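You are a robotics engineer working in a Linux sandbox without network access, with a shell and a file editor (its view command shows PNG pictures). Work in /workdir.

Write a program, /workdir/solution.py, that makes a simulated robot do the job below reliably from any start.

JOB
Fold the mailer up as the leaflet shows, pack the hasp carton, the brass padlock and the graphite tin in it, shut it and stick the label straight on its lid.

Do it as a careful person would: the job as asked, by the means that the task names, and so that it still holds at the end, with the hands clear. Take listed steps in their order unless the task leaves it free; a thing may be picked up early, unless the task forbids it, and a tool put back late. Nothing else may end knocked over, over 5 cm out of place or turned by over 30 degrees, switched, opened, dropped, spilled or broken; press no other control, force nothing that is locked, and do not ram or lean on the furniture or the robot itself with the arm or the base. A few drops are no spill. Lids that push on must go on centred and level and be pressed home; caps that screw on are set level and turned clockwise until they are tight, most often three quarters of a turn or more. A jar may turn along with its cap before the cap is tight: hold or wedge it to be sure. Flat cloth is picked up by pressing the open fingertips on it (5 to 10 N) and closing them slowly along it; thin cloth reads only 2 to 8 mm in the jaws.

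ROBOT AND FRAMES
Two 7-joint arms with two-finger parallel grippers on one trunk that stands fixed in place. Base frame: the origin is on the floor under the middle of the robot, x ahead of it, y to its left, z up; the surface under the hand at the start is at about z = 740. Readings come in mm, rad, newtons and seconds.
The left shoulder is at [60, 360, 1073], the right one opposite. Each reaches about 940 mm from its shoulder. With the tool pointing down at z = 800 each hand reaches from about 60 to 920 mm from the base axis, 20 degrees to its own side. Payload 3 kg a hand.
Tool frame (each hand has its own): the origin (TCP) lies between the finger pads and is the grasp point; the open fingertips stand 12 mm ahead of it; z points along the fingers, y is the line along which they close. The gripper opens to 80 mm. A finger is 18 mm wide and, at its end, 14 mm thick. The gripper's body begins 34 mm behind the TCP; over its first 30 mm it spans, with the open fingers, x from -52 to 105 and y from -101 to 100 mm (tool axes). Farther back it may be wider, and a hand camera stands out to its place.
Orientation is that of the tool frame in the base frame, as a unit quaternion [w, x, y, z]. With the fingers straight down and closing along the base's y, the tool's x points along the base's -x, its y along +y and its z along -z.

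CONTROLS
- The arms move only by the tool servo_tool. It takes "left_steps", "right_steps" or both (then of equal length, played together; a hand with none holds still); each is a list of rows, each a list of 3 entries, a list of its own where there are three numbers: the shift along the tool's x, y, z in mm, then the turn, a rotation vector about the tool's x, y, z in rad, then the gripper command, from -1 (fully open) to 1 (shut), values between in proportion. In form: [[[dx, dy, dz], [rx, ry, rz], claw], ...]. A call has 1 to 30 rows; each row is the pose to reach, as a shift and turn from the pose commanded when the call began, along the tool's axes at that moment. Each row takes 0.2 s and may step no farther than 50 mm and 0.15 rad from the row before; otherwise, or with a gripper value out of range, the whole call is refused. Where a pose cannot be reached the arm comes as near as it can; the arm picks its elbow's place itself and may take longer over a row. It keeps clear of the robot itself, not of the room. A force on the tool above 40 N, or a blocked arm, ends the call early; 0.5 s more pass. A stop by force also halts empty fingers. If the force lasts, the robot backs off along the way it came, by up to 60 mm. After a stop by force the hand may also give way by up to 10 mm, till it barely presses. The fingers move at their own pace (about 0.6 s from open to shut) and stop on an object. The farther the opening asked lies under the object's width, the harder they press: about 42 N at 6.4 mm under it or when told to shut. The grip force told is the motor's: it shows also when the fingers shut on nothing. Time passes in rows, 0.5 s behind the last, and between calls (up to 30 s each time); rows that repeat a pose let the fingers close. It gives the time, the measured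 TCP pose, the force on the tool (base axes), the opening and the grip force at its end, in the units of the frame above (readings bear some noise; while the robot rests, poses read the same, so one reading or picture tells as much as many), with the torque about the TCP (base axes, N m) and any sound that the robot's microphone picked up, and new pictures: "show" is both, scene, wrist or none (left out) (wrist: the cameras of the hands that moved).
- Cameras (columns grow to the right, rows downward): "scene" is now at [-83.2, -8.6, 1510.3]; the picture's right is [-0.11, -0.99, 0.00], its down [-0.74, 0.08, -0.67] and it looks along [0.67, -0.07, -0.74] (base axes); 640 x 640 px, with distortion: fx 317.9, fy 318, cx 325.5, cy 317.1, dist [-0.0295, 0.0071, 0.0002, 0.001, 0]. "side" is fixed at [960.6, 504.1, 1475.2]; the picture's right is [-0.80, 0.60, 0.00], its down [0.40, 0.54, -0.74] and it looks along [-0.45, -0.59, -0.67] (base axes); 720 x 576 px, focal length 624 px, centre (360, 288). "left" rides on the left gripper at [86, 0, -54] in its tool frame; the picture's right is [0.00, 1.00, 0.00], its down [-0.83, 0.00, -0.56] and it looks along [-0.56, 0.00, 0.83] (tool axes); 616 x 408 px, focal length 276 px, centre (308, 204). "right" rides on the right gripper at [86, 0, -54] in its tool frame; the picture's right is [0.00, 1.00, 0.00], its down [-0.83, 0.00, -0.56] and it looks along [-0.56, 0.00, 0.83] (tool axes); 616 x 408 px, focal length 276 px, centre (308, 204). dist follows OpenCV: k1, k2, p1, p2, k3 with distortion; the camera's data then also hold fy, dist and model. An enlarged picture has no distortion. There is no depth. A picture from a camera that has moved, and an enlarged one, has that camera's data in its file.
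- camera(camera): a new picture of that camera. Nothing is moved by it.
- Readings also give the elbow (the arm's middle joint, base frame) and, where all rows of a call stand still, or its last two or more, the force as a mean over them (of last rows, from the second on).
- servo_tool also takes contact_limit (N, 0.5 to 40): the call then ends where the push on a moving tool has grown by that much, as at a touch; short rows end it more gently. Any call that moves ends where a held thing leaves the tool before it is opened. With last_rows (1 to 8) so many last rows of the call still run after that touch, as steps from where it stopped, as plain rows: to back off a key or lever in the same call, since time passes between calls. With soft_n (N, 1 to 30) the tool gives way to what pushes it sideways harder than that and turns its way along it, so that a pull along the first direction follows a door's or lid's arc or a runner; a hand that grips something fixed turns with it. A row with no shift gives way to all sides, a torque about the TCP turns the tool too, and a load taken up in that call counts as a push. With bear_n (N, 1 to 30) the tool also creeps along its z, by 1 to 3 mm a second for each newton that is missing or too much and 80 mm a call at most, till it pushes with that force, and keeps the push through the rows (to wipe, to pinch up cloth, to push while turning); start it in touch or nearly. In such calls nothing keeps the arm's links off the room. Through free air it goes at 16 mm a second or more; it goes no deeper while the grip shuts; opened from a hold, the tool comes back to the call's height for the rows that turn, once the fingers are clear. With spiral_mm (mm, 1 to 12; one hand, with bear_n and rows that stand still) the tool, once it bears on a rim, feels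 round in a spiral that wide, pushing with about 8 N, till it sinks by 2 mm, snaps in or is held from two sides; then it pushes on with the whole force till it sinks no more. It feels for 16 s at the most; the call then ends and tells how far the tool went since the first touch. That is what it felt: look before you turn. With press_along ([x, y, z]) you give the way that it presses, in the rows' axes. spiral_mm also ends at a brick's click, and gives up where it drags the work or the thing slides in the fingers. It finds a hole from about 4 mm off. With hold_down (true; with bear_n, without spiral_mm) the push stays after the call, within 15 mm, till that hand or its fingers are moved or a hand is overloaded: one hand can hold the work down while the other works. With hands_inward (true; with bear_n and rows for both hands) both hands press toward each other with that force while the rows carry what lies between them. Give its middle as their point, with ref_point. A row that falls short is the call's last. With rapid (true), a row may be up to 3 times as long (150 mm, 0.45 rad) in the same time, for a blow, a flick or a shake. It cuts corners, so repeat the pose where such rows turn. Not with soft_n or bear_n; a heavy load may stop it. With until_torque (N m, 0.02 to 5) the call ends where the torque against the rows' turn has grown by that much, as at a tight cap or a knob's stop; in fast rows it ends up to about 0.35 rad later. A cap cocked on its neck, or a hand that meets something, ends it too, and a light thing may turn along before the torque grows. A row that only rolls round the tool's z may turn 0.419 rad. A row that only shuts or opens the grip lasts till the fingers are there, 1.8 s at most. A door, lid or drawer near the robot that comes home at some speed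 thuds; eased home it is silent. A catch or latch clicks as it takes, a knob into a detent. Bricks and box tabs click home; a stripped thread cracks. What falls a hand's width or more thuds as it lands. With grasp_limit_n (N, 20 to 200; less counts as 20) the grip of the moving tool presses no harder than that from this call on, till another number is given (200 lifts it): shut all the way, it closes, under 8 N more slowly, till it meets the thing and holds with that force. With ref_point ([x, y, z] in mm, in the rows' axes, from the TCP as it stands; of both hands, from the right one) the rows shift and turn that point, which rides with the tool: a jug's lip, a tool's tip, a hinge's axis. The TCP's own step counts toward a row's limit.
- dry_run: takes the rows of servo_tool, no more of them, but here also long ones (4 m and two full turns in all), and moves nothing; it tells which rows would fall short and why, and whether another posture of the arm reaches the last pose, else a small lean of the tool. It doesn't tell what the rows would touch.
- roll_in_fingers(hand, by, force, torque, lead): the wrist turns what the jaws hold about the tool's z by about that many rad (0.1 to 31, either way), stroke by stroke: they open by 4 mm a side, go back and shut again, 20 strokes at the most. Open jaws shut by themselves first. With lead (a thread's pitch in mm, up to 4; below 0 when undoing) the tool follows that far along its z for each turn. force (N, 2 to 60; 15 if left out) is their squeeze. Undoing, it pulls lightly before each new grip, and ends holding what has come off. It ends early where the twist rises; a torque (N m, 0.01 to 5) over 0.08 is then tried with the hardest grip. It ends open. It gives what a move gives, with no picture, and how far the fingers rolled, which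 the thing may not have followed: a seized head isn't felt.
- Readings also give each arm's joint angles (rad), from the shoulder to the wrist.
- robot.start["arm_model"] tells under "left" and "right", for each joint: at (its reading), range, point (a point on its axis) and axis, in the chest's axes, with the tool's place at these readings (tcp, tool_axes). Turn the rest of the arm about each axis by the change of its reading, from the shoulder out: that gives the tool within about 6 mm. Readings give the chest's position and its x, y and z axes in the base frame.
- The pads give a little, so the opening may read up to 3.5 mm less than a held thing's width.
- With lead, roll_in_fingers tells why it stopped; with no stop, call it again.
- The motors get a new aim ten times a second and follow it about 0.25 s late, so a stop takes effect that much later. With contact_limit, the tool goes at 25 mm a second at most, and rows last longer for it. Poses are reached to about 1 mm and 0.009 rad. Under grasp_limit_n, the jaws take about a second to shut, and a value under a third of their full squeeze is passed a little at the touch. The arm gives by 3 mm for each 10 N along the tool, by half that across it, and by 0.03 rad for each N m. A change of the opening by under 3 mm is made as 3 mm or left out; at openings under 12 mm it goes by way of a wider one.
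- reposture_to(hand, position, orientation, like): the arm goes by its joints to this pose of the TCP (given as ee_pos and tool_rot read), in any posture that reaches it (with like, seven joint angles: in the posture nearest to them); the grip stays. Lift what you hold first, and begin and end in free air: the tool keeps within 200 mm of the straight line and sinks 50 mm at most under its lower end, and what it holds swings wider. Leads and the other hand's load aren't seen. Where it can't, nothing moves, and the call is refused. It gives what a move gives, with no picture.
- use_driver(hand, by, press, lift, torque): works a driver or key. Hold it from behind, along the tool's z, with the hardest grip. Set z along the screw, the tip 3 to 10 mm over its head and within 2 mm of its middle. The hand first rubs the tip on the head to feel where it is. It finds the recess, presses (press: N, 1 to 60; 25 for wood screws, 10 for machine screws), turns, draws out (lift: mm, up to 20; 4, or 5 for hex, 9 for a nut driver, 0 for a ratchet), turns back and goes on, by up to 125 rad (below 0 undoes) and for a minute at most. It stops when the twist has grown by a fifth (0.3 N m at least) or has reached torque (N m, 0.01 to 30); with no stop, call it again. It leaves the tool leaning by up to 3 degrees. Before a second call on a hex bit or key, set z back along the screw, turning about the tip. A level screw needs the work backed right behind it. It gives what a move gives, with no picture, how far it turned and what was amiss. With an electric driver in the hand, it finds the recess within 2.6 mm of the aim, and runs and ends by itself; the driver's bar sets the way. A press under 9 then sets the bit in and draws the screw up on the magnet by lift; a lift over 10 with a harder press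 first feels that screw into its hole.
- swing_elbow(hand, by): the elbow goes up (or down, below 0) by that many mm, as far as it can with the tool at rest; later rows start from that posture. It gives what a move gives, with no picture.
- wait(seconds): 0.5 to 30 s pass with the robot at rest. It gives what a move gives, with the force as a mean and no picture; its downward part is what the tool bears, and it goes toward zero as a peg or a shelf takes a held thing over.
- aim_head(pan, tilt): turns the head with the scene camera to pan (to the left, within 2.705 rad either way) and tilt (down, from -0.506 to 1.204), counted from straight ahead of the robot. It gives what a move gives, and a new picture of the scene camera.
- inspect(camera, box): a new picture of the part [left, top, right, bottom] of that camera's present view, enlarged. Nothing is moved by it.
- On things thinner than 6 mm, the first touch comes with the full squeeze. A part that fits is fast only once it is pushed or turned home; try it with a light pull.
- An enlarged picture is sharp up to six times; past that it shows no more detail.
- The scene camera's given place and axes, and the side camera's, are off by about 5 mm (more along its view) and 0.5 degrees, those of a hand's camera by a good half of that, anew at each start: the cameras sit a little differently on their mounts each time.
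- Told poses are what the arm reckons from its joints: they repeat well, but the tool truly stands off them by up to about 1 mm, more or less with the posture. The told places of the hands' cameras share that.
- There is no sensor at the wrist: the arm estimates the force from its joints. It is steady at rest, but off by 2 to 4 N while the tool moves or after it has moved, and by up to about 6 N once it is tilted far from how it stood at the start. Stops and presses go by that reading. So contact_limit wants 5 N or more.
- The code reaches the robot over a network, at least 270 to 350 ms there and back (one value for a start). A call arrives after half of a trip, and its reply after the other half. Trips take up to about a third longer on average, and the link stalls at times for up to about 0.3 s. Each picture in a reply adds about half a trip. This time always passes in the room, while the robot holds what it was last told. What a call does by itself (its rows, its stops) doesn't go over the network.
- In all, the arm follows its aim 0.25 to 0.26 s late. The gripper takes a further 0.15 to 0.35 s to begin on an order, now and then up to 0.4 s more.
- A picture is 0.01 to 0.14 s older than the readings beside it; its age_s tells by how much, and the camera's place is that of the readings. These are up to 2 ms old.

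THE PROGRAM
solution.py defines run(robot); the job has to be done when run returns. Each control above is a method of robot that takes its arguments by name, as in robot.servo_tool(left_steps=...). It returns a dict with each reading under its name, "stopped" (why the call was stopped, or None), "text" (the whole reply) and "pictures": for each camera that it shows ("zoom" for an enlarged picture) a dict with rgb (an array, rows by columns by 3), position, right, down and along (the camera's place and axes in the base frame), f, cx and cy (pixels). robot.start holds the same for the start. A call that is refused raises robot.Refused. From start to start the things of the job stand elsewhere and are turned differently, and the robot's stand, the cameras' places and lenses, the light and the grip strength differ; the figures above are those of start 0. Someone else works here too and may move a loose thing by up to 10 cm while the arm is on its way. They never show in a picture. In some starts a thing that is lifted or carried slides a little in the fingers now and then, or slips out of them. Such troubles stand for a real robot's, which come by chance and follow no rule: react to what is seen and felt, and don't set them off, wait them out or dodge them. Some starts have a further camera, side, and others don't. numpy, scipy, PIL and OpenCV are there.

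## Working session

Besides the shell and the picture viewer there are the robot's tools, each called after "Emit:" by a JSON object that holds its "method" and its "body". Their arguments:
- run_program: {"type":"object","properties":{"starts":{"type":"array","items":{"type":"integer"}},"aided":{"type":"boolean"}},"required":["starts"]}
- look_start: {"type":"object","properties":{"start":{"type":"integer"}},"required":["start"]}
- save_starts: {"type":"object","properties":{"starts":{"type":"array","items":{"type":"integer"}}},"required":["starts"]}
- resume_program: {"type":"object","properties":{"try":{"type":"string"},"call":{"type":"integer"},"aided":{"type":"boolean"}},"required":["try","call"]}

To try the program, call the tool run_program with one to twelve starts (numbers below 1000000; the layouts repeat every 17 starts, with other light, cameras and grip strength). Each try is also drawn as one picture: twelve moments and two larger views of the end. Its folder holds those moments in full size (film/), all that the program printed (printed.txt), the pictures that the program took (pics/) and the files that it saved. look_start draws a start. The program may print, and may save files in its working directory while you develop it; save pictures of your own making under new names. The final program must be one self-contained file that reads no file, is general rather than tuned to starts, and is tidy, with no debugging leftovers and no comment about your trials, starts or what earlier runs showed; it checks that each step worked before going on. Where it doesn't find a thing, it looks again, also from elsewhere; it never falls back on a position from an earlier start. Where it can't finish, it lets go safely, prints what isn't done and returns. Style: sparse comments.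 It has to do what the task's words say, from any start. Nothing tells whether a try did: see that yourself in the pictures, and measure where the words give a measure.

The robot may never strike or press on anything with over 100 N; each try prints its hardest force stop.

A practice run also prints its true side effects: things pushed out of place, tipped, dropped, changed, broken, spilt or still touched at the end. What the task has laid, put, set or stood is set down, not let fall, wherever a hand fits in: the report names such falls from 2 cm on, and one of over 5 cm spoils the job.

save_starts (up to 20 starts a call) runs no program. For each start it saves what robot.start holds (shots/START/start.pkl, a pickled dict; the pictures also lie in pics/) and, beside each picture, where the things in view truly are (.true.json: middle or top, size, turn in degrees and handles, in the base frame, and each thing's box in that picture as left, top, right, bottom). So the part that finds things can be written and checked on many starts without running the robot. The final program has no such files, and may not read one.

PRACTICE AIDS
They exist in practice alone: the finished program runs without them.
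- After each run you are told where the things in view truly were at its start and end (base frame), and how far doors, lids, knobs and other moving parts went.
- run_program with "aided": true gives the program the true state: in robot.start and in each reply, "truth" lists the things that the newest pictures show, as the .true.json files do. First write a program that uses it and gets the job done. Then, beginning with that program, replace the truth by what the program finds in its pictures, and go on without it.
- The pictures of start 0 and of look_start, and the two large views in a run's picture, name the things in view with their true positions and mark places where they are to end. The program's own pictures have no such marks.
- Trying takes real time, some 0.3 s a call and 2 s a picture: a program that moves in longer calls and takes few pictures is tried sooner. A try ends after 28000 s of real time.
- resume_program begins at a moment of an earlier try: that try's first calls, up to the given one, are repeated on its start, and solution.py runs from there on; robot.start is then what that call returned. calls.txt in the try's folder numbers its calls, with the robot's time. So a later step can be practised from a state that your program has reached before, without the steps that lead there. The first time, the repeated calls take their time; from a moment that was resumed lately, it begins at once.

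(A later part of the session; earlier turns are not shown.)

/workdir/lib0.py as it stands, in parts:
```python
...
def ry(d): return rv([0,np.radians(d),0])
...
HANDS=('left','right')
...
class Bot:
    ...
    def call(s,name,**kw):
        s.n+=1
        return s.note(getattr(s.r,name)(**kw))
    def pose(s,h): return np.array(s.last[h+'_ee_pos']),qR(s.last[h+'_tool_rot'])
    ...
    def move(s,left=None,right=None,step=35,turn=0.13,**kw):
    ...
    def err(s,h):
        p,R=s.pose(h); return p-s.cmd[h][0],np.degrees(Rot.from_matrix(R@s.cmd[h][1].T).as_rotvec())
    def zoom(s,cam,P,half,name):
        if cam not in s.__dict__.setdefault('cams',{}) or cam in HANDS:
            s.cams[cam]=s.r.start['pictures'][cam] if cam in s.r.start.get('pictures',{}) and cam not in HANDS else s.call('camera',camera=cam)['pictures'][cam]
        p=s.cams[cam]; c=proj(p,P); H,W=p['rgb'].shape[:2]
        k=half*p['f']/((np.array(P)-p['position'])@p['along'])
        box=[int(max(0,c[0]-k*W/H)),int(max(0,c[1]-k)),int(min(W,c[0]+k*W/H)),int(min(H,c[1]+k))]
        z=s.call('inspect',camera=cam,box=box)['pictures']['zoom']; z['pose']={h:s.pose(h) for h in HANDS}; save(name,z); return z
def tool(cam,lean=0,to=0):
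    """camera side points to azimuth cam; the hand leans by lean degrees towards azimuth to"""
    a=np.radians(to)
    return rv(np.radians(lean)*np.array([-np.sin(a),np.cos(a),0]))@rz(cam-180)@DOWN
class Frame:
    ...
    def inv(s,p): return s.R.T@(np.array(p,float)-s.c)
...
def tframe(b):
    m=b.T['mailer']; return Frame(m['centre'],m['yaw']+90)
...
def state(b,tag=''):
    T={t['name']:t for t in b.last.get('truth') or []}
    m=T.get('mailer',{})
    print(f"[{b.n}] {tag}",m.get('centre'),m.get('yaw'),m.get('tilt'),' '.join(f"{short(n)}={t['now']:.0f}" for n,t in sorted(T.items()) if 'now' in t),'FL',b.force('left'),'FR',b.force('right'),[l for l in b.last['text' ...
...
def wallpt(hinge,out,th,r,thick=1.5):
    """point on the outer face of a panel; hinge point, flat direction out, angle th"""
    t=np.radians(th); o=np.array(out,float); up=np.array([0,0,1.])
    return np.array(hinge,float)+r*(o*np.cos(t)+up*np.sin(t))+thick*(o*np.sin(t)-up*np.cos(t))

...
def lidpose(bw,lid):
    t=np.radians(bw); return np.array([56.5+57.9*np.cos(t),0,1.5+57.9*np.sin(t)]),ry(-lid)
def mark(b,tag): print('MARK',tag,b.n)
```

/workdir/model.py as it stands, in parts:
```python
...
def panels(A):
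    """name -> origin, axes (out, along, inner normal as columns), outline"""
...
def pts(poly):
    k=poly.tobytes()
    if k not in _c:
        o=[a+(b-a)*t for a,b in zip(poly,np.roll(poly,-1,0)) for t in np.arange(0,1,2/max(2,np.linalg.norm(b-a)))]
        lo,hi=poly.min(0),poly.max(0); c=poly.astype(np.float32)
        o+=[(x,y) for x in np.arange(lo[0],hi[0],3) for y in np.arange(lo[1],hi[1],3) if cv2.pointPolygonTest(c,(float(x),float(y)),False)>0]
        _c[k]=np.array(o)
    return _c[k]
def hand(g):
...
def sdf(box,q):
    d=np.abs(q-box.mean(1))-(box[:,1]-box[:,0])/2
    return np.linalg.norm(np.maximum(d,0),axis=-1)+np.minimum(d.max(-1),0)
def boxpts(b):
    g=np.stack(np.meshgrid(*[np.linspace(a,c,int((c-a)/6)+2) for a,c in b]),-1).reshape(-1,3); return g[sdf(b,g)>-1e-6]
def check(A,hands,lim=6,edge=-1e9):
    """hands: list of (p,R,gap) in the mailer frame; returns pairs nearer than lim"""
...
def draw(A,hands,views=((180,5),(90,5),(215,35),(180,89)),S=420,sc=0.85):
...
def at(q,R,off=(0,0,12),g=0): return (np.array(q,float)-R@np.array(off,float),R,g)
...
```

Emit:
{"method": "run_program", "body": {"starts": [16], "aided": true}}

```text
start 16: the program ran to its end; ended at 71 s after 28 calls; force stops 0; side effects: none; picture: runs/022_start16/film.png
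truly, at the start (base frame, mm): mailer middle [541.0, -78.0, 741.0], turned -81.0 degrees; hasp carton middle [680.0, 253.0, 757.0], turned -69.0 degrees; mailer inside top [545.0, -78.0, 743.0], turned -81.0 degrees; brass padlock middle [613.0, 232.0, 757.0], turned 12.0 degrees; graphite tin middle [749.0, 275.0, 757.0], turned -72.0 degrees; label middle [675.0, -374.0, 816.0], turned -122.0 degrees; mailer right back ear middle [641.0, -179.0, 741.0], turned to 0.0 degrees (shut 90.0, open 0.0); mailer right lid wing middle [725.0, -155.0, 741.0], turned to 0.0 degrees (shut 90.0, open 0.0); mailer right wall top middle [564.0, -231.0, 741.0], turned to 0.0 degrees (shut 90.0, open 0.0); mailer right outer wall middle [559.0, -199.0, 741.0], turned to -0.0 degrees (shut 90.0, open 0.0); mailer right inner wall middle [569.0, -263.0, 741.0], turned to 0.0 degrees (shut 90.0, open 0.0); mailer back wall middle [625.0, -65.0, 741.0], turned to -0.0 degrees (shut 90.0, open 0.0); label feeder middle [725.0, -405.0, 777.0], turned -122.0 degrees; order board middle [680.0, 253.0, 744.0], turned -72.0 degrees; mailer lid middle [708.0, -53.0, 741.0], turned to -0.0 degrees (shut 90.0, open 0.0); mailer right front ear middle [475.0, -204.0, 741.0], turned to -0.0 degrees (shut 90.0, open 0.0)
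truly, at the end (base frame, mm): mailer middle [481.0, -78.0, 741.0], turned -90.0 degrees; hasp carton middle [680.0, 253.0, 757.0], turned -69.0 degrees; mailer inside top [485.0, -78.0, 743.0], turned -90.0 degrees; brass padlock middle [613.0, 232.0, 757.0], turned 12.0 degrees; graphite tin middle [749.0, 275.0, 757.0], turned -72.0 degrees; label middle [675.0, -374.0, 816.0], turned -122.0 degrees; mailer left lid wing middle [571.0, 26.0, 849.0], turned to -0.3 degrees (shut 90.0, open 0.0); mailer left back ear middle [543.0, 37.0, 769.0], turned to -1.4 degrees (shut 90.0, open 0.0); mailer left inner wall middle [480.0, 108.0, 743.0], turned to 0.0 degrees (shut 90.0, open 0.0); mailer left wall top middle [480.0, 77.0, 742.0], turned to -0.0 degrees (shut 90.0, open 0.0); mailer left outer wall middle [480.0, 44.0, 742.0], turned to 0.8 degrees (shut 90.0, open 0.0); mailer lid middle [571.0, -78.0, 849.0], turned to -12.5 degrees (shut 90.0, open 0.0); mailer right lid wing middle [572.0, -181.0, 850.0], turned to 0.0 degrees (shut 90.0, open 0.0); mailer right inner wall middle [482.0, -265.0, 742.0], turned to 0.0 degrees (shut 90.0, open 0.0); mailer right wall top middle [482.0, -233.0, 742.0], turned to -0.0 degrees (shut 90.0, open 0.0); mailer right front ear middle [398.0, -194.0, 741.0], turned to 0.0 degrees (shut 90.0, open 0.0)
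truly, parts that move: mailer right back ear turns from 90 (shut) to 0 (open) degrees: 0 at the start, 0 to 0 on the way, 0 at the end; mailer right lid wing turns from 90 (shut) to 0 (open) degrees: 0 at the start, 0 to 0 on the way, 0 at the end; mailer right wall top turns from 90 (shut) to 0 (open) degrees: 0 at the start, 0 to 0 on the way, -0 at the end; mailer right outer wall turns from 90 (shut) to 0 (open) degrees: -0 at the start, -0 to -0 on the way, 0 at the end; mailer right inner wall turns from 90 (shut) to 0 (open) degrees: 0 at the start, 0 to 0 on the way, 0 at the end; mailer back wall turns from 90 (shut) to 0 (open) degrees: -0 at the start, -0.6 to 139.6 on the way, 82.5 at the end; mailer lid turns from 90 (shut) to 0 (open) degrees: -0 at the start, -28.5 to 14.7 on the way, -12.5 at the end; mailer right front ear turns from 90 (shut) to 0 (open) degrees: -0 at the start, -0 to -0 on the way, 0 at the end
```

```bash
cd /workdir; ./lg; ./mont 2 720 's[0123].png'
```

```text
[1] down [541, -78, 741] -81 0 FL [ 1. -0.4 0.7] FR [-3. -0.3 2.3] 
[2] pushed [482, -78, 742] -90 0 FL [1. 0.6 1. ] FR [-1.3 0.2 -0.9] 
[3] [482, -78, 742] -90 0 FL [-0.1 0.5 0. ] FR [ 0.2 -0.6 -0.1] 
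MARK aligned 3
[0.047, 0.684, 0.367, 1.986, 2.187, 0.592, 0.944]
[6] see [480, -77, 756] -90 18 FW=-2 FL [2.3 0.1 0.1] FR [-0.8 -1.7 1.5] 
[7] under [480, -77, 756] -90 17 BW=-1 FW=-2 FL [1.3 0.3 0.1] FR [-1.3 -0.9 1.1] 
[9] off [476, -78, 747] -90 7 BW=11 FW=-2 LLW=8 L=6 FL [ 1.4 -0.1 -1.2] FR [-2.1 -2.5 8.9] 
[10] hold [477, -78, 742] -90 1 BW=19 FW=-2 LLW=12 L=9 FL [ 1.2 -0.5 -1.7] FR [ 0.4 -2.6 14.9] 
[11] scoop [477, -77, 742] -90 0 BW=43 FW=-2 LLW=6 L=10 FL [ 2.5 -1.8 -0.4] FR [-0.2 -2.3 15.2] 
[-0.11, 0.773, 0.377, 1.99, 1.621, 1.271, 0.908]
[13] pinch [477, -77, 742] -90 0 BW=43 FW=-2 L=10 FL [ 0.4 -1.4 1.5] FR [ 0.5 -1.7 14.2] 
4.6 9.1
[14] link60 [477, -77, 741] -90 0 BW=55 FW=-2 L=15 FL [ 2.7 -0.1 0.1] FR [ 0.1 -1.6 12.9] 
(([ 0.1, -0.5, 0.8]), ([-0. , 0.1, 0.2]))
[15] link80 [477, -77, 741] -90 0 BW=72 FW=-2 L=6 FL [ 7. -0.3 4.2] FR [ 0.6 -1.4 12. ] 
(([ 1.2, -0.2, 2.2]), ([-0.1, -0.5, 0.2]))
[16] link95 [477, -77, 741] -90 0 BW=86 FW=-2 LLW=1 L=-2 FL [7.2 0.3 9.8] FR [ 0.6 -1.5 12. ] 
(([ 2.1, -0.4, 4.5]), ([-0.1, -1. , 0.2]))
[17] link105 [477, -77, 741] -90 0 BW=94 FW=-2 LLW=1 L=-9 FL [ 7.5 0.1 15.9] FR [ 0.4 -1.8 12.3] 
(([ 2.7, -0.3, 5.9]), ([-0. , -1.1, 0.3]))
[18] left alone [476, -77, 742] -90 0 BW=94 LLW=1 L=-9 FL [ 7.3 2.7 16.2] FR [-0.5 1.5 0.8] 
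[19] link115 [476, -77, 742] -90 0 BW=104 LLW=1 L=-13 FL [ 4.4 2.7 21.2] FR [-0.1 0.7 0.2] 
(([2.2, 0.1, 7.8]), ([-0.5, -1.2, -0.1]))
[20] link125 [476, -77, 742] -90 0 BW=116 L=-17 FL [-0.2 3.8 27.4] FR [-0.8 0.3 0.3] 
(([ 0.3, -0.5, 8.3]), ([-0.3, -1. , 0. ]))
[21] link132 [481, -80, 743] -89 1 BW=128 LBE=-1 LLW=-1 LOW=1 L=-24 FL [-2.7 1.6 19.9] FR [-0.4 0.4 0.1] 
(([-1.7, -1.1, 5.8]), ([-0.8, -1. , -0.2]))
[22] link138 [481, -80, 743] -89 1 BW=135 LBE=-1 LLW=-1 LOW=1 L=-27 FL [-4.8 1.3 17.8] FR [-0.5 0.4 -0.3] 
(([-1.4, -1.6, 5.7]), ([-0.5, -0.6, -0.3]))
[23] link142 [482, -80, 743] -89 1 BW=138 LBE=-4 LLW=-1 LOW=1 L=-27 FL [-3.3 1. 21.1] FR [-0.3 0.5 -0.1] 
(([-1.7, -1.6, 6.2]), ([-0.6, -1.2, -0.1]))
[25] [483, -80, 743] -89 1 BW=140 LBE=-7 LLW=-1 LOW=1 L=-28 FL [-1.8 0.1 17.1] FR [-0.4 0.5 -0.1] 
[26] back [482, -78, 743] -90 1 BW=82 LBE=-1 LOW=1 L=-14 FL [ 3.7 -0.6 5.1] FR [-0.7 0.5 -0.3] 
[27] free [481, -78, 741] -90 0 LBE=-1 LOW=1 L=-12 FL [2.4 0. 1.5] FR [-1. 0.3 -1.5] 
MARK back 28
```

View /workdir/tmp/a.png

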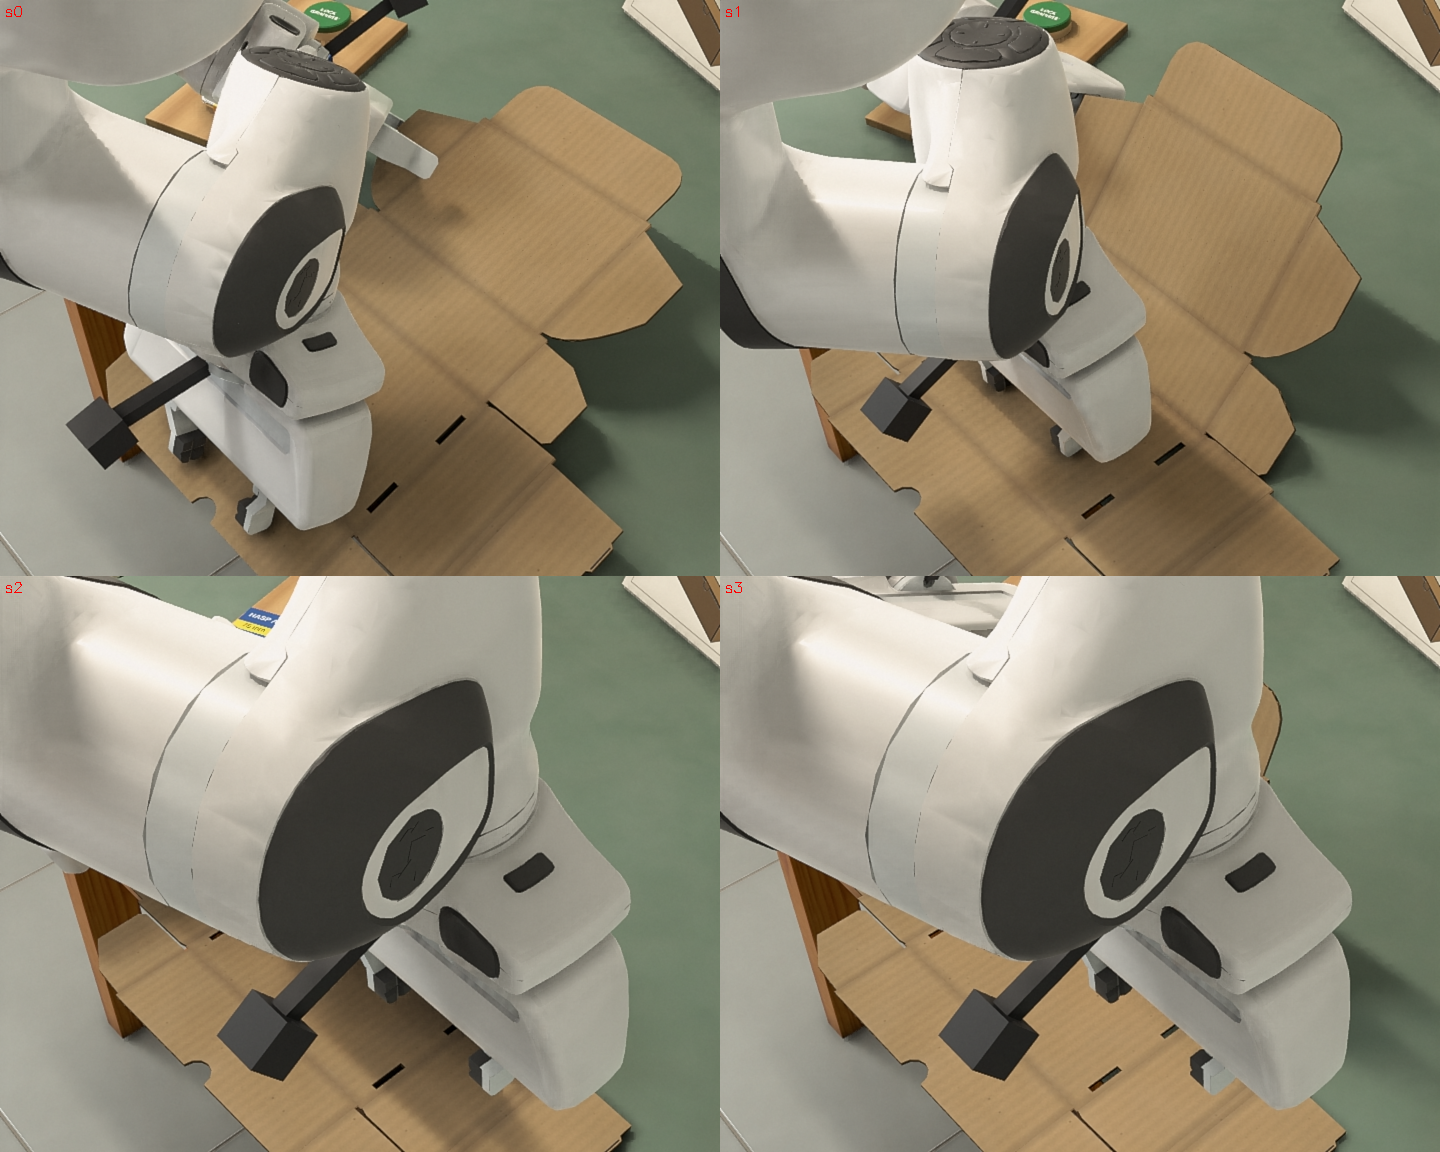

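```bash
cd /workdir
cat > tmp/t5.py <<'E'
import sys; sys.path.insert(0,'/workdir')
from model import *
A=dict(BW=82,L=-12)
H=at([8,-25,3],tool(180),g=80); RL=tool(0,35,180); K=(8.7,46.6,12)
for th in(30,60,90,120,138):
    W=at(wallpt([-56.5,58,1.5],[-1,0,0],th,46),RL,K,80); print(th,check({**A,'FW':th},[H,W],10,-64))
print('ears')
A=dict(BW=82,L=-12,FW=90)
def earpt(n,A,e,h):
    o,M,_=panels(A)[n]; return o+M@[e,h,-1.5],M[:,2]
ims=[]
def show(A,hs): ims.append(draw(A,hs))
for hv,hl in((-55,25),):
  H=at([-56.5,hv,42],tool(-90,hl,-90),(0,0,0),3); print('holder',check(A,[H],10))
  for n in('LFE','LBE'):
    for a in(0,30,60,90,120,155):
        B={**A,n:a}
        if n=='LBE': B['LFE']=92
        q,nr=earpt(n,B,38,24)
        best=[]
        for cam in range(0,360,30):
          for lean,to in[(0,0)]+[(l,t) for l in(15,30,45,60) for t in range(45,226,45)]:
            R=tool(cam,lean,to); tip=np.array([[x,y,z] for x in(-8.7,8.7) for y in(-13.3,13.3) for z in(12,)]); d=(tip@R.T)@nr; k=tip[d.argmax()]
            W=at(q,R,k,0); P=panels(B); Wp=np.vstack([o+pts(poly)[::3]@M[:,:2].T for m,(o,M,poly) in P.items()]); qq=(Wp-W[0])@R
            c=min(sdf(b,qq).min()-1.5 for m,b in hand(0).items() if not m.startswith(('tip','strut')))
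            low=min((boxpts(b)@R.T+W[0])[:,2].min() for m,b in hand(0).items() if m in('cam','dark','body'))
            best.append((min(c,low),cam,lean,to))
        best.sort(reverse=True); print(n,a,[(round(c),cam,l,t) for c,cam,l,t in best[:6]],'| cam180:',[(round(c),l,t) for c,cam,l,t in best if cam==180][:4],'| cam90:',[(round(c),l,t) for c,cam,l,t in best if cam==90][:3],'| cam270:',[(round(c),l,t) for c,cam,l,t in best if cam==270][:3])
E
time python3 tmp/t5.py
```

```text
30 h1.tip+-FW:-5 h0.tip+-B:0 h0.tip--B:0 h0.tip+-table:3 h0.tip--table:3 h0.dark-BW:3 h0.dark-L:3 h1.tip--LFE:4 h1.strut+-FW:4 HH cam-body:19
60 h0.tip+-B:0 h0.tip--B:0 h1.tip+-FW:0 h0.tip+-table:3 h0.tip--table:3 h0.dark-BW:3 h0.dark-L:3 h1.tip--LFE:4 h1.strut+-FW:4 HH cam-body:16
90 h0.tip+-B:0 h0.tip--B:0 h1.tip+-FW:0 h0.tip+-table:3 h0.tip--table:3 h0.dark-BW:3 h0.dark-L:3 h1.tip--LFE:4 HH cam-body:16
120 h0.tip+-B:0 h0.tip--B:0 h1.tip+-FW:0 h1.tip--LFE:3 h0.tip+-table:3 h0.tip--table:3 h0.dark-BW:3 h0.dark-L:3 HH cam-body:16
138 h0.tip+-B:0 h0.tip--B:0 h1.tip+-FW:0 h1.tip--LFE:2 h0.tip+-table:3 h0.tip--table:3 h0.dark-BW:3 h0.dark-L:3 h0.body-FW:7 h0.body-RFE:8 h0.strut2+-FW:9 h0.strut2--FW:9 HH cam-body:16
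ears
holder h0.tip+-FW:-0 h0.tip--FW:-0 h0.body-FW:3 h0.strut+-FW:4 h0.strut--FW:4 h0.body-RFE:5 h0.strut2+-FW:6 h0.strut2--FW:6 h0.cam-RFE:10
LFE 0 [(23, 300, 30, 135), (23, 330, 30, 135), (23, 300, 30, 90), (23, 270, 30, 90), (23, 240, 30, 90), (23, 120, 30, 90)] | cam180: [(22, 30, 135), (21, 30, 45), (17, 15, 90), (17, 15, 135)] | cam90: [(21, 30, 135), (18, 30, 90), (18, 15, 90)] | cam270: [(23, 30, 90), (22, 45, 90), (21, 30, 135)]
LFE 30 [(23, 270, 30, 90), (23, 120, 30, 90), (23, 300, 30, 90), (23, 60, 30, 90), (23, 240, 30, 90), (22, 210, 30, 45)] | cam180: [(21, 30, 45), (17, 15, 90), (17, 15, 45), (14, 30, 135)] | cam90: [(18, 30, 90), (18, 15, 90), (16, 15, 135)] | cam270: [(23, 30, 90), (19, 45, 90), (18, 15, 90)]
LFE 60 [(21, 180, 30, 45), (20, 300, 45, 135), (20, 120, 30, 90), (20, 300, 30, 90), (17, 210, 15, 45), (17, 180, 15, 45)] | cam180: [(21, 30, 45), (17, 15, 45), (16, 15, 90), (11, 30, 135)] | cam90: [(14, 30, 135), (14, 15, 135), (14, 30, 90)] | cam270: [(14, 30, 135), (14, 15, 135), (14, 30, 90)]
LFE 90 [(18, 180, 30, 45), (17, 180, 15, 45), (17, 150, 15, 45), (15, 210, 15, 90), (15, 30, 15, 90), (14, 180, 15, 90)] | cam180: [(18, 30, 45), (17, 15, 45), (14, 15, 90), (13, 0, 0)] | cam90: [(4, 30, 135), (1, 15, 225), (-1, 45, 135)] | cam270: [(4, 30, 135), (2, 15, 180), (1, 15, 225)]
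LFE 120 [(16, 180, 15, 45), (16, 150, 15, 45), (13, 180, 0, 0), (13, 180, 15, 90), (13, 210, 0, 0), (12, 150, 15, 90)] | cam180: [(16, 15, 45), (13, 0, 0), (13, 15, 90), (11, 15, 225)] | cam90: [(2, 15, 180), (-2, 30, 180), (-3, 30, 135)] | cam270: [(2, 15, 180), (-2, 30, 180), (-3, 30, 135)]
LFE 155 [(13, 180, 15, 45), (12, 0, 60, 180), (11, 180, 30, 45), (11, 150, 15, 45), (11, 180, 0, 0), (10, 210, 0, 0)] | cam180: [(13, 15, 45), (11, 30, 45), (11, 0, 0), (7, 15, 180)] | cam90: [(7, 15, 180), (6, 30, 180), (5, 15, 225)] | cam270: [(7, 15, 180), (6, 30, 180), (5, 15, 225)]
LBE 0 [(10, 300, 45, 90), (8, 270, 30, 135), (6, 240, 45, 90), (5, 300, 30, 90), (5, 210, 45, 45), (4, 90, 30, 135)] | cam180: [(2, 30, 135), (-1, 45, 45), (-4, 30, 180), (-5, 45, 180)] | cam90: [(4, 30, 135), (-2, 45, 135), (-6, 45, 45)] | cam270: [(8, 30, 135), (0, 60, 90), (-2, 45, 135)]
LBE 30 [(20, 0, 30, 135), (15, 270, 45, 90), (13, 330, 30, 90), (13, 270, 30, 90), (13, 180, 30, 180), (9, 0, 45, 180)] | cam180: [(13, 30, 180), (8, 30, 135), (1, 45, 225), (0, 30, 90)] | cam90: [(4, 30, 135), (-1, 45, 135), (-2, 30, 90)] | cam270: [(15, 45, 90), (13, 30, 90), (4, 30, 135)]
LBE 60 [(20, 270, 45, 90), (16, 180, 30, 180), (13, 180, 30, 135), (12, 0, 30, 90), (10, 210, 30, 135), (10, 30, 30, 135)] | cam180: [(16, 30, 180), (13, 30, 135), (9, 30, 90), (5, 15, 180)] | cam90: [(4, 45, 135), (0, 30, 90), (-1, 45, 180)] | cam270: [(20, 45, 90), (4, 45, 135), (2, 60, 90)]
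LBE 90 [(17, 180, 15, 225), (16, 180, 30, 135), (13, 180, 15, 180), (11, 30, 30, 135), (9, 150, 15, 135), (8, 0, 30, 90)] | cam180: [(17, 15, 225), (16, 30, 135), (13, 15, 180), (8, 30, 225)] | cam90: [(-6, 45, 135), (-11, 45, 90), (-12, 45, 45)] | cam270: [(3, 60, 90), (2, 45, 90), (-6, 45, 135)]
LBE 120 [(15, 180, 15, 180), (15, 180, 15, 225), (13, 180, 30, 225), (13, 180, 15, 135), (9, 300, 45, 90), (6, 150, 15, 225)] | cam180: [(15, 15, 180), (15, 15, 225), (13, 30, 225), (13, 15, 135)] | cam90: [(-11, 45, 135), (-12, 45, 90), (-14, 30, 135)] | cam270: [(2, 60, 90), (-11, 45, 135), (-12, 45, 90)]
LBE 155 [(3, 150, 30, 180), (3, 180, 15, 180), (2, 180, 30, 225), (1, 150, 30, 135), (0, 150, 30, 225), (-1, 180, 15, 225)] | cam180: [(3, 15, 180), (2, 30, 225), (-1, 15, 225), (-2, 15, 135)] | cam90: [(-17, 45, 90), (-18, 30, 90), (-19, 0, 0)] | cam270: [(-3, 60, 90), (-17, 45, 90), (-18, 30, 90)]
real	0m9.440s
user	0m9.530s
sys	0m0.044s
```

```bash
cd /workdir; cat >> stages.py <<'E'
def frontwall(b,test=False):
    b.call('camera',camera='scene'); F=tframe(b); RV=tool(180); RL=tool(0,35,180); K=(8.7,46.6,12); V=58
    b.move(left=[F.at([60,230,200],tool(-90,45,90),g=80),F.at([0,230,200],tool(-135,10,90)),F.at([-30,230,200],tool(160)),F.at([-30,230,200],tool(90)),F.at([-130,150,120],RL,K)],
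           right=[F.at([0,-25,110],RV,g=80),F.at([6,-25,6],RV)]); print(b.last['left_joint angles'])
    b.move(right=[F.at([6,-25,-3],RV)],step=3); state(b,'hold')
    b.move(left=[F.at([-132,V,40],RL,K),F.at([-128,V,-16],RL,K),F.at([-108,V,-16],RL,K)]); state(b,'under')
    H=[-56.5,V,1.5]; O=[-1,0,0]; arc=lambda ts,r=48:[F.at(wallpt(H,O,t,r),RL,K) for t in ts]
    b.move(left=[F.at([u,V,z],RL,K) for u,z in((-105,-10),(-103,-3),(-100,5),(-96,14),(-92,24))]+arc([45,55]),step=8); state(b,'up')
    for ts in([65,75,85],[95,105,115],[125,135],[141]):
        b.move(left=arc(ts),step=8); state(b,f'th{ts[-1]}'); print(b.err('left'))
    b.call('wait',seconds=6); state(b)
    b.move(left=arc([125,110,95,80,65,55])); state(b,'rel')
    if test:
        F=tframe(b); R0=tool(90); H=[-56.5,120,1.5]
        b.move(left=[F.at([-110,110,120],RL,K),F.at([-110,150,120],R0,g=0)])
        R1=tool(0); K1=(-8.7,46.6,12); H=[-56.5,62,1.5]
        for lo in(55,30,5):
            b.move(left=[F.at([-45,62,90],R1,K1,80),F.at([-45,62,48],R1,K1)]+[F.at(wallpt(H,O,t,46,-1.5),R1,K1) for t in range(85,lo-1,-10)],step=12); state(b,'pulled')
            b.call('wait',seconds=5); b.move(left=[F.at(wallpt(H,O,t,46,-1.5),R1,K1) for t in range(lo,96,10)]+[F.at([-45,62,90],R1,K1)]); state(b,'rel')
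        b.move(left=[F.at([-132,V,90],RL,K),F.at([-128,V,10],RL,K)]+arc([15,30,45,60,75,90,96]),step=12); state(b,'again'); b.call('wait',seconds=6)
        b.move(left=arc([80,65,50,35,20])); state(b,'rel')
E
cat > solution.py <<'E'
import sys; sys.path.insert(0,'/workdir')
from stages import *
@dev
def run(b):
    b.gap=dict(left=60,right=60)
    frontwall(b,True)
E
```

```text
(no output)
```

Emit:
{"method": "resume_program", "body": {"try": "022_start16", "call": 28, "aided": true}}

```text
start 16: the program ran to its end; ended at 92 s after 7 calls; force stops 0; side effects: lo box is still touched; lo box front is still touched; picture: runs/023_start16/film.png
truly, at the start (base frame, mm): mailer middle [541.0, -78.0, 741.0], turned -81.0 degrees; hasp carton middle [680.0, 253.0, 757.0], turned -69.0 degrees; mailer inside top [545.0, -78.0, 743.0], turned -81.0 degrees; brass padlock middle [613.0, 232.0, 757.0], turned 12.0 degrees; graphite tin middle [749.0, 275.0, 757.0], turned -72.0 degrees; label middle [675.0, -374.0, 816.0], turned -122.0 degrees; mailer right back ear middle [641.0, -179.0, 741.0], turned to 0.0 degrees (shut 90.0, open 0.0); mailer right lid wing middle [725.0, -155.0, 741.0], turned to 0.0 degrees (shut 90.0, open 0.0); mailer right wall top middle [564.0, -231.0, 741.0], turned to 0.0 degrees (shut 90.0, open 0.0); mailer right outer wall middle [559.0, -199.0, 741.0], turned to -0.0 degrees (shut 90.0, open 0.0); mailer right inner wall middle [569.0, -263.0, 741.0], turned to 0.0 degrees (shut 90.0, open 0.0); mailer back wall middle [625.0, -65.0, 741.0], turned to -0.0 degrees (shut 90.0, open 0.0); label feeder middle [725.0, -405.0, 777.0], turned -122.0 degrees; order board middle [680.0, 253.0, 744.0],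 turned -72.0 degrees; mailer lid middle [708.0, -53.0, 741.0], turned to -0.0 degrees (shut 90.0, open 0.0); mailer right front ear middle [475.0, -204.0, 741.0], turned to -0.0 degrees (shut 90.0, open 0.0)
truly, at the end (base frame, mm): mailer middle [492.0, -79.0, 741.0], turned -95.0 degrees; hasp carton middle [680.0, 253.0, 757.0], turned -69.0 degrees; mailer inside top [496.0, -79.0, 743.0], turned -95.0 degrees; brass padlock middle [613.0, 232.0, 757.0], turned 12.0 degrees; graphite tin middle [749.0, 275.0, 757.0], turned -72.0 degrees; label middle [675.0, -374.0, 816.0], turned -122.0 degrees; mailer left front ear middle [434.0, 42.0, 766.0], turned to 0.0 degrees (shut 90.0, open 0.0); mailer back wall middle [555.0, -85.0, 770.0], turned to 76.0 degrees (shut 90.0, open 0.0); mailer front wall middle [422.0, -72.0, 767.0], turned to 62.0 degrees (shut 90.0, open 0.0); mailer right outer wall middle [480.0, -201.0, 742.0], turned to 0.1 degrees (shut 90.0, open 0.0); mailer right back ear middle [544.0, -199.0, 768.0], turned to -0.9 degrees (shut 90.0, open 0.0); mailer right front ear middle [412.0, -186.0, 766.0], turned to 0.0 degrees (shut 90.0, open 0.0); mailer left outer wall middle [503.0, 43.0, 742.0], turned to 0.4 degrees (shut 90.0, open 0.0); mailer left wall top middle [507.0, 76.0, 742.0], turned to -0.0 degrees (shut 90.0, open 0.0); mailer right wall top middle [477.0, -233.0, 742.0], turned to -0.0 degrees (shut 90.0, open 0.0); mailer lid middle [586.0, -87.0, 847.0], turned to -12.4 degrees (shut 90.0, open 0.0)
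truly, parts that move: mailer right back ear turns from 90 (shut) to 0 (open) degrees: 0 at the start, -0.9 to 0 on the way, -0.9 at the end; mailer right lid wing turns from 90 (shut) to 0 (open) degrees: 0 at the start, 0 to 0 on the way, 0 at the end; mailer right wall top turns from 90 (shut) to 0 (open) degrees: 0 at the start, 0 to 0 on the way, -0 at the end; mailer right outer wall turns from 90 (shut) to 0 (open) degrees: -0 at the start, -0 to 0.1 on the way, 0.1 at the end; mailer right inner wall turns from 90 (shut) to 0 (open) degrees: 0 at the start, 0 to 0 on the way, 0 at the end; mailer back wall turns from 90 (shut) to 0 (open) degrees: -0 at the start, -0.6 to 139.6 on the way, 76 at the end; mailer lid turns from 90 (shut) to 0 (open) degrees: -0 at the start, -28.5 to 14.7 on the way, -12.4 at the end; mailer right front ear turns from 90 (shut) to 0 (open) degrees: -0 at the start, -0 to -0 on the way, 0 at the end
```

```bash
cd /workdir; ./lg
```

```text
[0.089, -0.103, 0.625, 2.82, -1.787, 0.333, -0.7]
[4] hold [481, -78, 741] -90 0 BW=79 FW=-1 LBE=-1 LOW=1 L=-12 RBE=-1 FL [1. 1.9 0.3] FR [-5.8 -2.7 14. ] 
[5] under [481, -78, 741] -90 0 BW=79 FW=-1 LOW=1 L=-12 RBE=-1 FL [-1.7 0.8 -1.3] FR [-6.4 -1.9 14.3] 
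[6] up [484, -78, 742] -90 0 BW=78 FW=51 LOW=1 L=-12 RBE=-1 FL [-3. 0.8 -4.3] FR [ 0.1 -1.5 12.4] 
 SHORT left row 6 (row 6: the arm would meet the other arm; short by 4 mm and 0 rad)
[7] ABORT [492, -79, 741] -95 0 BW=76 FW=62 L=-12 RBE=-1 FL [-4.7 1.5 -2.6] FR [-0.5 -1.4 11.6] 
```

```bash
cd /workdir
cat >> lib0.py <<'E'
def axrot(a,t):
    K=np.array([[0,-a[2],a[1]],[a[2],0,-a[0]],[-a[1],a[0],0]]); return np.eye(3)+np.sin(t)*K+(1-np.cos(t))*K@K
class Arm:
    def __init__(s,m,chest):
        s.at=np.array(m['at']); s.lo,s.hi=np.array(m['range']).T; s.pt=np.array(m['point'])+chest
        s.ax=np.array(m['axis']); s.ax/=np.linalg.norm(s.ax,axis=1)[:,None]; s.tcp=np.array(m['tcp'])+chest; s.R=np.array(m['tool_axes']).T
    def fk(s,q):
        R=np.eye(3); t=np.zeros(3); O=[]; A=[]
        for p,a,d in zip(s.pt,s.ax,q-s.at):
            O.append(R@p+t); A.append(R@a); Q=axrot(a,d); t=t+R@(p-Q@p); R=R@Q
        return R@s.tcp+t,R@s.R,np.array(O),np.array(A)
    def ik(s,p,R,q,n=40):
        for i in range(n):
            P,Q,O,A=s.fk(q); e=np.r_[(p-P)/300,Rot.from_matrix(R@Q.T).as_rotvec()]
            if i>10 and e@e<1e-5: break
            J=np.c_[np.cross(A,P-O)/300,A].T; Ji=J.T@np.linalg.inv(J@J.T+2e-3*np.eye(6))
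            x=(2*q-s.lo-s.hi)/(s.hi-s.lo); pull=-0.3*x**5-0.05*q*[0,0,1,0,0,0,0]
            d=Ji@e+(pull-Ji@J@pull)*(i<n-10); q=np.clip(q+d*min(1,0.35/np.abs(d).max()),s.lo,s.hi)
        return q,np.minimum(q-s.lo,s.hi-q).min()-5*np.linalg.norm(e)
    def posture(s,way):
        """the posture for the first pose from which the whole way keeps farthest from the joints' ends"""
        best=[]
        for roll in(-2.8,-1.0,1.0):
            q0,m=s.ik(*way[0][:2],np.array([0,0.3,0,2.0,0,0.9,roll]),60); q=q0; ms=[m]
            for w in way[1:]: q,m=s.ik(*w[:2],q); ms.append(m)
            best.append((min(min(ms),0.5)-0.12*abs(q0[4]),min(ms),q0))
        return max(best,key=lambda x:x[0])[1:]
_S=pickle.load(open('/workdir/shots/0/start.pkl','rb'))
ARM={h:Arm(_S['arm_model'][h],np.array(_S['chest position'])) for h in HANDS}
def swing(b,h,way,quiet=False):
    m,q=ARM[h].posture(way); p,R=way[0][:2]; x,y,z,w=Rot.from_matrix(R).as_quat(); t=b.last['t']
    try: r=b.call('reposture_to',hand=h,position=p.tolist(),orientation=[w,x,y,z],like=q.tolist())
    except b.r.Refused as e: print('REFUSED',h,e); raise Abort
    b.cmd[h]=b.pose(h)
    print(f'  swing {h} margin {m:.2f} like',np.round(q,2).tolist(),'got',r[h+'_joint angles'],'off',b.pose(h)[0]-p,f"{r['t']-t:.1f}s",r['stopped'] or '')
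def sync(b,**g):
    for h in HANDS: b.gap[h]=g.get(h,b.last[h+'_gripper_width'] if b.last[h+'_grip_force']<5 else 0)
E
cat > stages.py <<'E'
from lib0 import *
def align(b,edge,dy=0):
    F=tframe(b); G=Frame([edge+78,F.c[1]+dy],0)
    RL=tool(90); RR=tool(-90)
    b.move(left=[F.at([80,180,150],RL,g=0),F.at([80,180,10],RL),F.at([80,180,0.3],RL)],right=[F.at([80,-180,150],RR,g=0),F.at([80,-180,10],RR),F.at([80,-180,0.3],RR)]); state(b,'down')
    Ms=[Frame(F.c+(G.c-F.c)*k/8,F.yaw+(G.yaw-F.yaw)*k/8) for k in range(9)]
    b.move(left=[M.at([66,180,0.3],RL) for M in Ms],right=[M.at([66,-180,0.3],RR) for M in Ms],step=12); state(b,'pushed')
    b.move(left=[G.at([72,180,0.3],RL),G.at([72,180,60],RL),G.at([20,220,180],RL,g=80)],right=[G.at([72,-180,0.3],RR),G.at([72,-180,60],RR),G.at([20,-120,180],RR,g=80)])
    state(b)
def frontwall(b):
    F=tframe(b); RH=tool(180,40,0); KH=(-7,0,11); RL=tool(0,35,180); K=(8.7,46.6,12); V=32
    H=[-56.5,V,1.5]; O=[-1,0,0]; arc=lambda ts,r=48:[F.at(wallpt(H,O,t,r),RL,K) for t in ts]
    hold=[F.at([25,-10,120],RH,KH),F.at([25,-10,7],RH,KH)]
    under=[F.at([-110,V+110,140],RL,K),F.at([-132,V,30],RL,K),F.at([-128,V,-14],RL,K),F.at([-108,V,-14],RL,K)]
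    swing(b,'right',hold); swing(b,'left',under+arc([90,140]))
    b.move(right=hold); b.move(right=[F.at([25,-10,-4],RH,KH)],step=3); state(b,'hold')
    b.move(left=under); state(b,'under')
    b.move(left=[F.at([u,V,z],RL,K) for u,z in((-105,-9),(-103,-3),(-100,5),(-96,14),(-92,24))]+arc([45,55]),step=8); state(b,'up')
    for ts in([65,75,85],[95,105,115],[125,135],[143]):
        b.move(left=arc(ts),step=8); state(b,f'th{ts[-1]}')
    b.call('wait',seconds=6); state(b)
    b.move(left=arc([125,110,95,80,65,55])+[F.at([-100,V+30,80],RL,K),F.at([-60,V+160,160],RL,K)]); state(b,'rel')
    b.move(right=[F.at([25,-10,15],RH,KH),F.at([25,-40,150],RH,KH)]); state(b,'free')
def backwall(b):
    F=tframe(b); RV=tool(180,6,0); S=68; V=-30
    def wall(tilt,lift,g):
        """right hand on the front wall, the base tilted about the front hinge"""
        M=ry(-8-tilt); return F.at([-56.5,V,1.5+lift]+M@[0,0,46],M@tool(-90),(0,0,0),g)
    def sc(q,roll,lean): return F.at(q,ry(-roll)@tool(0,lean,90),(0,-40,0),80)
    def wing(bw,lid,roll=None,lean=90,g=80):
        o,M=lidpose(bw,lid); return F.at(o+M@[S,112,-1.5],ry(-(roll or lid))@tool(0,lean,90),(0,-g/2,0),g)
    def link(bw,lid,dz=0):
        p,R,_=wing(bw,lid,g=3); return p+[0,0,dz],R,0
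    swing(b,'right',[wall(0,120,60),wall(0,0,60),wall(14,2,0)])
    scoop=[sc([150,190,170],45,50),sc([174,175,75],45,50),sc([174,160,50],45,50)]
    swing(b,'left',scoop+[wing(40,60),link(90,70),link(138,90)])
    b.move(right=[wall(0,40,60),wall(0,0,60)],left=scoop); b.move(right=[wall(0,0,0)]); state(b,'pinched')
    b.move(right=[wall(15,2,0)],turn=0.06); state(b,'tilted')
    b.move(left=[sc([174,114,44],45,50),sc([174,114,56],45,50)],step=10); state(b,'under')
    b.move(right=[wall(15,0,0),wall(15,0,50),wall(15,0,50),wall(15,0,50),wall(5,70,50),F.at([-30,-30,130],tool(-135),g=60),F.at([-20,-10,110],RV),F.at([-20,-10,35],RV)]); state(b,'let go')
    b.move(right=[F.at([-20,-10,5],RV),F.at([-20,-10,-2],RV)],left=[sc([171,114,57],45,50),sc([168,114,58],45,50)],step=6); state(b,'hold')
    F=tframe(b)
    b.move(left=[wing(32,45,52,70),wing(43,55)],step=10,turn=0.08); state(b,'scoop')
    F=tframe(b)
    b.move(left=[wing(43,55,g=g) for g in (70,60,50,40,30,20,10,3)]+[link(43,55)]); b.move(left=[link(43,55)]); state(b,'pinch'); print(b.last['left_gripper_width'],b.last['left_grip_force'])
    for bw,lid in((60,62),(80,66),(100,70)):
        b.move(left=[link(bw-10,lid-2,-1),link(bw,lid,-2)],step=8,turn=0.08); state(b,f'link{bw}'); print(b.err('left'))
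    b.move(right=[F.at([-20,-10,20],RV),F.at([-30,-30,110],RV),F.at([-80,-260,200],RV)]); state(b,'left alone')
    for bw,lid in((115,78),(128,85),(138,90),(142,92)):
        b.move(left=[link(bw,lid,-2)],step=6,turn=0.08); state(b,f'link{bw}'); print(b.err('left'))
    b.zoom('side',F.p([0,0,30]),200,'s2')
    b.call('wait',seconds=5); state(b)
    b.move(left=[link(125,82),link(110,73),link(95,64),link(82,56)],step=10,turn=0.08); state(b,'back')
    p,R,_=link(82,56); b.move(left=[(p,R,60)]*3+[(p+F.R@[0,60,0],R,60),(p+F.R@[0,90,80],R,60)]); state(b,'free')
    b.zoom('side',F.p([0,0,30]),200,'s3')
E
cat > solution.py <<'E'
import sys; sys.path.insert(0,'/workdir')
from stages import *
@dev
def run(b):
    align(b,419); mark(b,'aligned'); frontwall(b); mark(b,'front'); backwall(b); mark(b,'back')
E
```

```text
(no output)
```

Emit:
{"method": "run_program", "body": {"starts": [16], "aided": true}}

```text
start 16: the program ran to its end; ended at 24 s after 9 calls; force stops 1, the hardest at 40 N; side effects: lo box is still touched; picture: runs/024_start16/film.png
truly, at the start (base frame, mm): mailer middle [541.0, -78.0, 741.0], turned -81.0 degrees; hasp carton middle [680.0, 253.0, 757.0], turned -69.0 degrees; mailer inside top [545.0, -78.0, 743.0], turned -81.0 degrees; brass padlock middle [613.0, 232.0, 757.0], turned 12.0 degrees; graphite tin middle [749.0, 275.0, 757.0], turned -72.0 degrees; label middle [675.0, -374.0, 816.0], turned -122.0 degrees; mailer right back ear middle [641.0, -179.0, 741.0], turned to 0.0 degrees (shut 90.0, open 0.0); mailer right lid wing middle [725.0, -155.0, 741.0], turned to 0.0 degrees (shut 90.0, open 0.0); mailer right wall top middle [564.0, -231.0, 741.0], turned to 0.0 degrees (shut 90.0, open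 0.0); mailer right outer wall middle [559.0, -199.0, 741.0], turned to -0.0 degrees (shut 90.0, open 0.0); mailer right inner wall middle [569.0, -263.0, 741.0], turned to 0.0 degrees (shut 90.0, open 0.0); mailer back wall middle [625.0, -65.0, 741.0], turned to -0.0 degrees (shut 90.0, open 0.0); label feeder middle [725.0, -405.0, 777.0], turned -122.0 degrees; order board middle [680.0, 253.0, 744.0], turned -72.0 degrees; mailer lid middle [708.0, -53.0, 741.0], turned to -0.0 degrees (shut 90.0, open 0.0); mailer right front ear middle [475.0, -204.0, 741.0], turned to -0.0 degrees (shut 90.0, open 0.0)
truly, at the end (base frame, mm): mailer middle [499.0, -77.0, 741.0], turned -90.0 degrees; hasp carton middle [680.0, 253.0, 757.0], turned -69.0 degrees; mailer inside top [503.0, -77.0, 743.0], turned -90.0 degrees; brass padlock middle [613.0, 232.0, 757.0], turned 12.0 degrees; graphite tin middle [749.0, 275.0, 757.0], turned -72.0 degrees; label middle [675.0, -374.0, 816.0], turned -122.0 degrees; mailer left front ear middle [415.0, 38.0, 742.0], turned to 0.0 degrees (shut 90.0, open 0.0); mailer back wall middle [584.0, -77.0, 742.0], turned to 0.0 degrees (shut 90.0, open 0.0); mailer front wall middle [413.0, -77.0, 742.0], turned to 1.1 degrees (shut 90.0, open 0.0); mailer right outer wall middle [498.0, -199.0, 742.0], turned to 0.0 degrees (shut 90.0, open 0.0); mailer right back ear middle [583.0, -192.0, 742.0], turned to 0.0 degrees (shut 90.0, open 0.0); mailer left outer wall middle [499.0, 46.0, 742.0], turned to 0.0 degrees (shut 90.0, open 0.0); mailer left back ear middle [583.0, 38.0, 742.0], turned to 0.0 degrees (shut 90.0, open 0.0); mailer left wall top middle [499.0, 78.0, 742.0], turned to 0.0 degrees (shut 90.0, open 0.0); mailer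 lid middle [668.0, -77.0, 742.0], turned to 0.0 degrees (shut 90.0, open 0.0); mailer right wall top middle [498.0, -232.0, 742.0], turned to -0.0 degrees (shut 90.0, open 0.0)
truly, parts that move: mailer right back ear turns from 90 (shut) to 0 (open) degrees: 0 at the start, 0 to 0 on the way, 0 at the end; mailer right lid wing turns from 90 (shut) to 0 (open) degrees: 0 at the start, 0 to 0 on the way, 0 at the end; mailer right wall top turns from 90 (shut) to 0 (open) degrees: 0 at the start, 0 to 0 on the way, -0 at the end; mailer right outer wall turns from 90 (shut) to 0 (open) degrees: -0 at the start, -0 to -0 on the way, 0 at the end; mailer right inner wall turns from 90 (shut) to 0 (open) degrees: 0 at the start, 0 to 0 on the way, 0 at the end; mailer back wall turns from 90 (shut) to 0 (open) degrees: -0 at the start, -0 to -0 on the way, 0 at the end; mailer lid turns from 90 (shut) to 0 (open) degrees: -0 at the start, -0 to -0 on the way, 0 at the end; mailer right front ear turns from 90 (shut) to 0 (open) degrees: -0 at the start, -0 to -0 on the way, 0 at the end
```

```bash
cd /workdir; ./lg; ./mont 2 720 's[0123].png'
```

```text
[1] down [541, -78, 741] -81 0 FL [ 0.5 -0.3 0. ] FR [-2.6 0.5 1.9] 
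[2] pushed [497, -77, 742] -90 0 FL [1.4 0. 0. ] FR [-1.1 -0.1 -0.6] 
[3] [497, -77, 742] -90 0 FL [ 0. -0.6 -1.5] FR [ 0.3 -0.3 -0.2] 
MARK aligned 3
 swing right margin 0.90 like [0.22, 0.62, 0.25, 1.71, 0.15, 1.46, 0.4] got [0.229, 0.625, 0.237, 1.712, 0.157, 1.459, 0.4] off [-0.4 0. -0.7] 3.2s 
 swing left margin 0.28 like [-0.49, -0.18, 1.14, 2.75, -1.68, 0.21, -0.83] got [-0.44, -0.164, 1.086, 2.754, -1.679, 0.225, -0.838] off [ 0. -0.1 -0.1] 3.3s 
[7] hold [497, -77, 741] -90 0 FL [ 0.6 1.5 -0.2] FR [-7.4 -5.5 23. ] 
[8] under [497, -77, 741] -90 0 FL [ 0.6 0.9 -0.3] FR [-7.2 -4.9 23.4] 
 stopped: stopped in row 3 (right hand): the force on the tool passed its limit at 40 N (the readings are from after the
[9] ABORT [499, -77, 742] -90 0 FW=1 FL [-1.8 2.1 0.1] FR [ 0.1 -0.4 1. ] Traceback (most recent call last):
  File "/workdir/./mont", line 17, in <module>
    cv2.imwrite('tmp/a.png',np.vstack(rows))
                            ~~~~~~~~~^^^^^^
    return _nx.concatenate(arrs, 0, dtype=dtype, casting=casting)
           ~~~~~~~~~~~~~~~^^^^^^^^^^^^^^^^^^^^^^^^^^^^^^^^^^^^^^^
ValueError: need at least one array to concatenate
```

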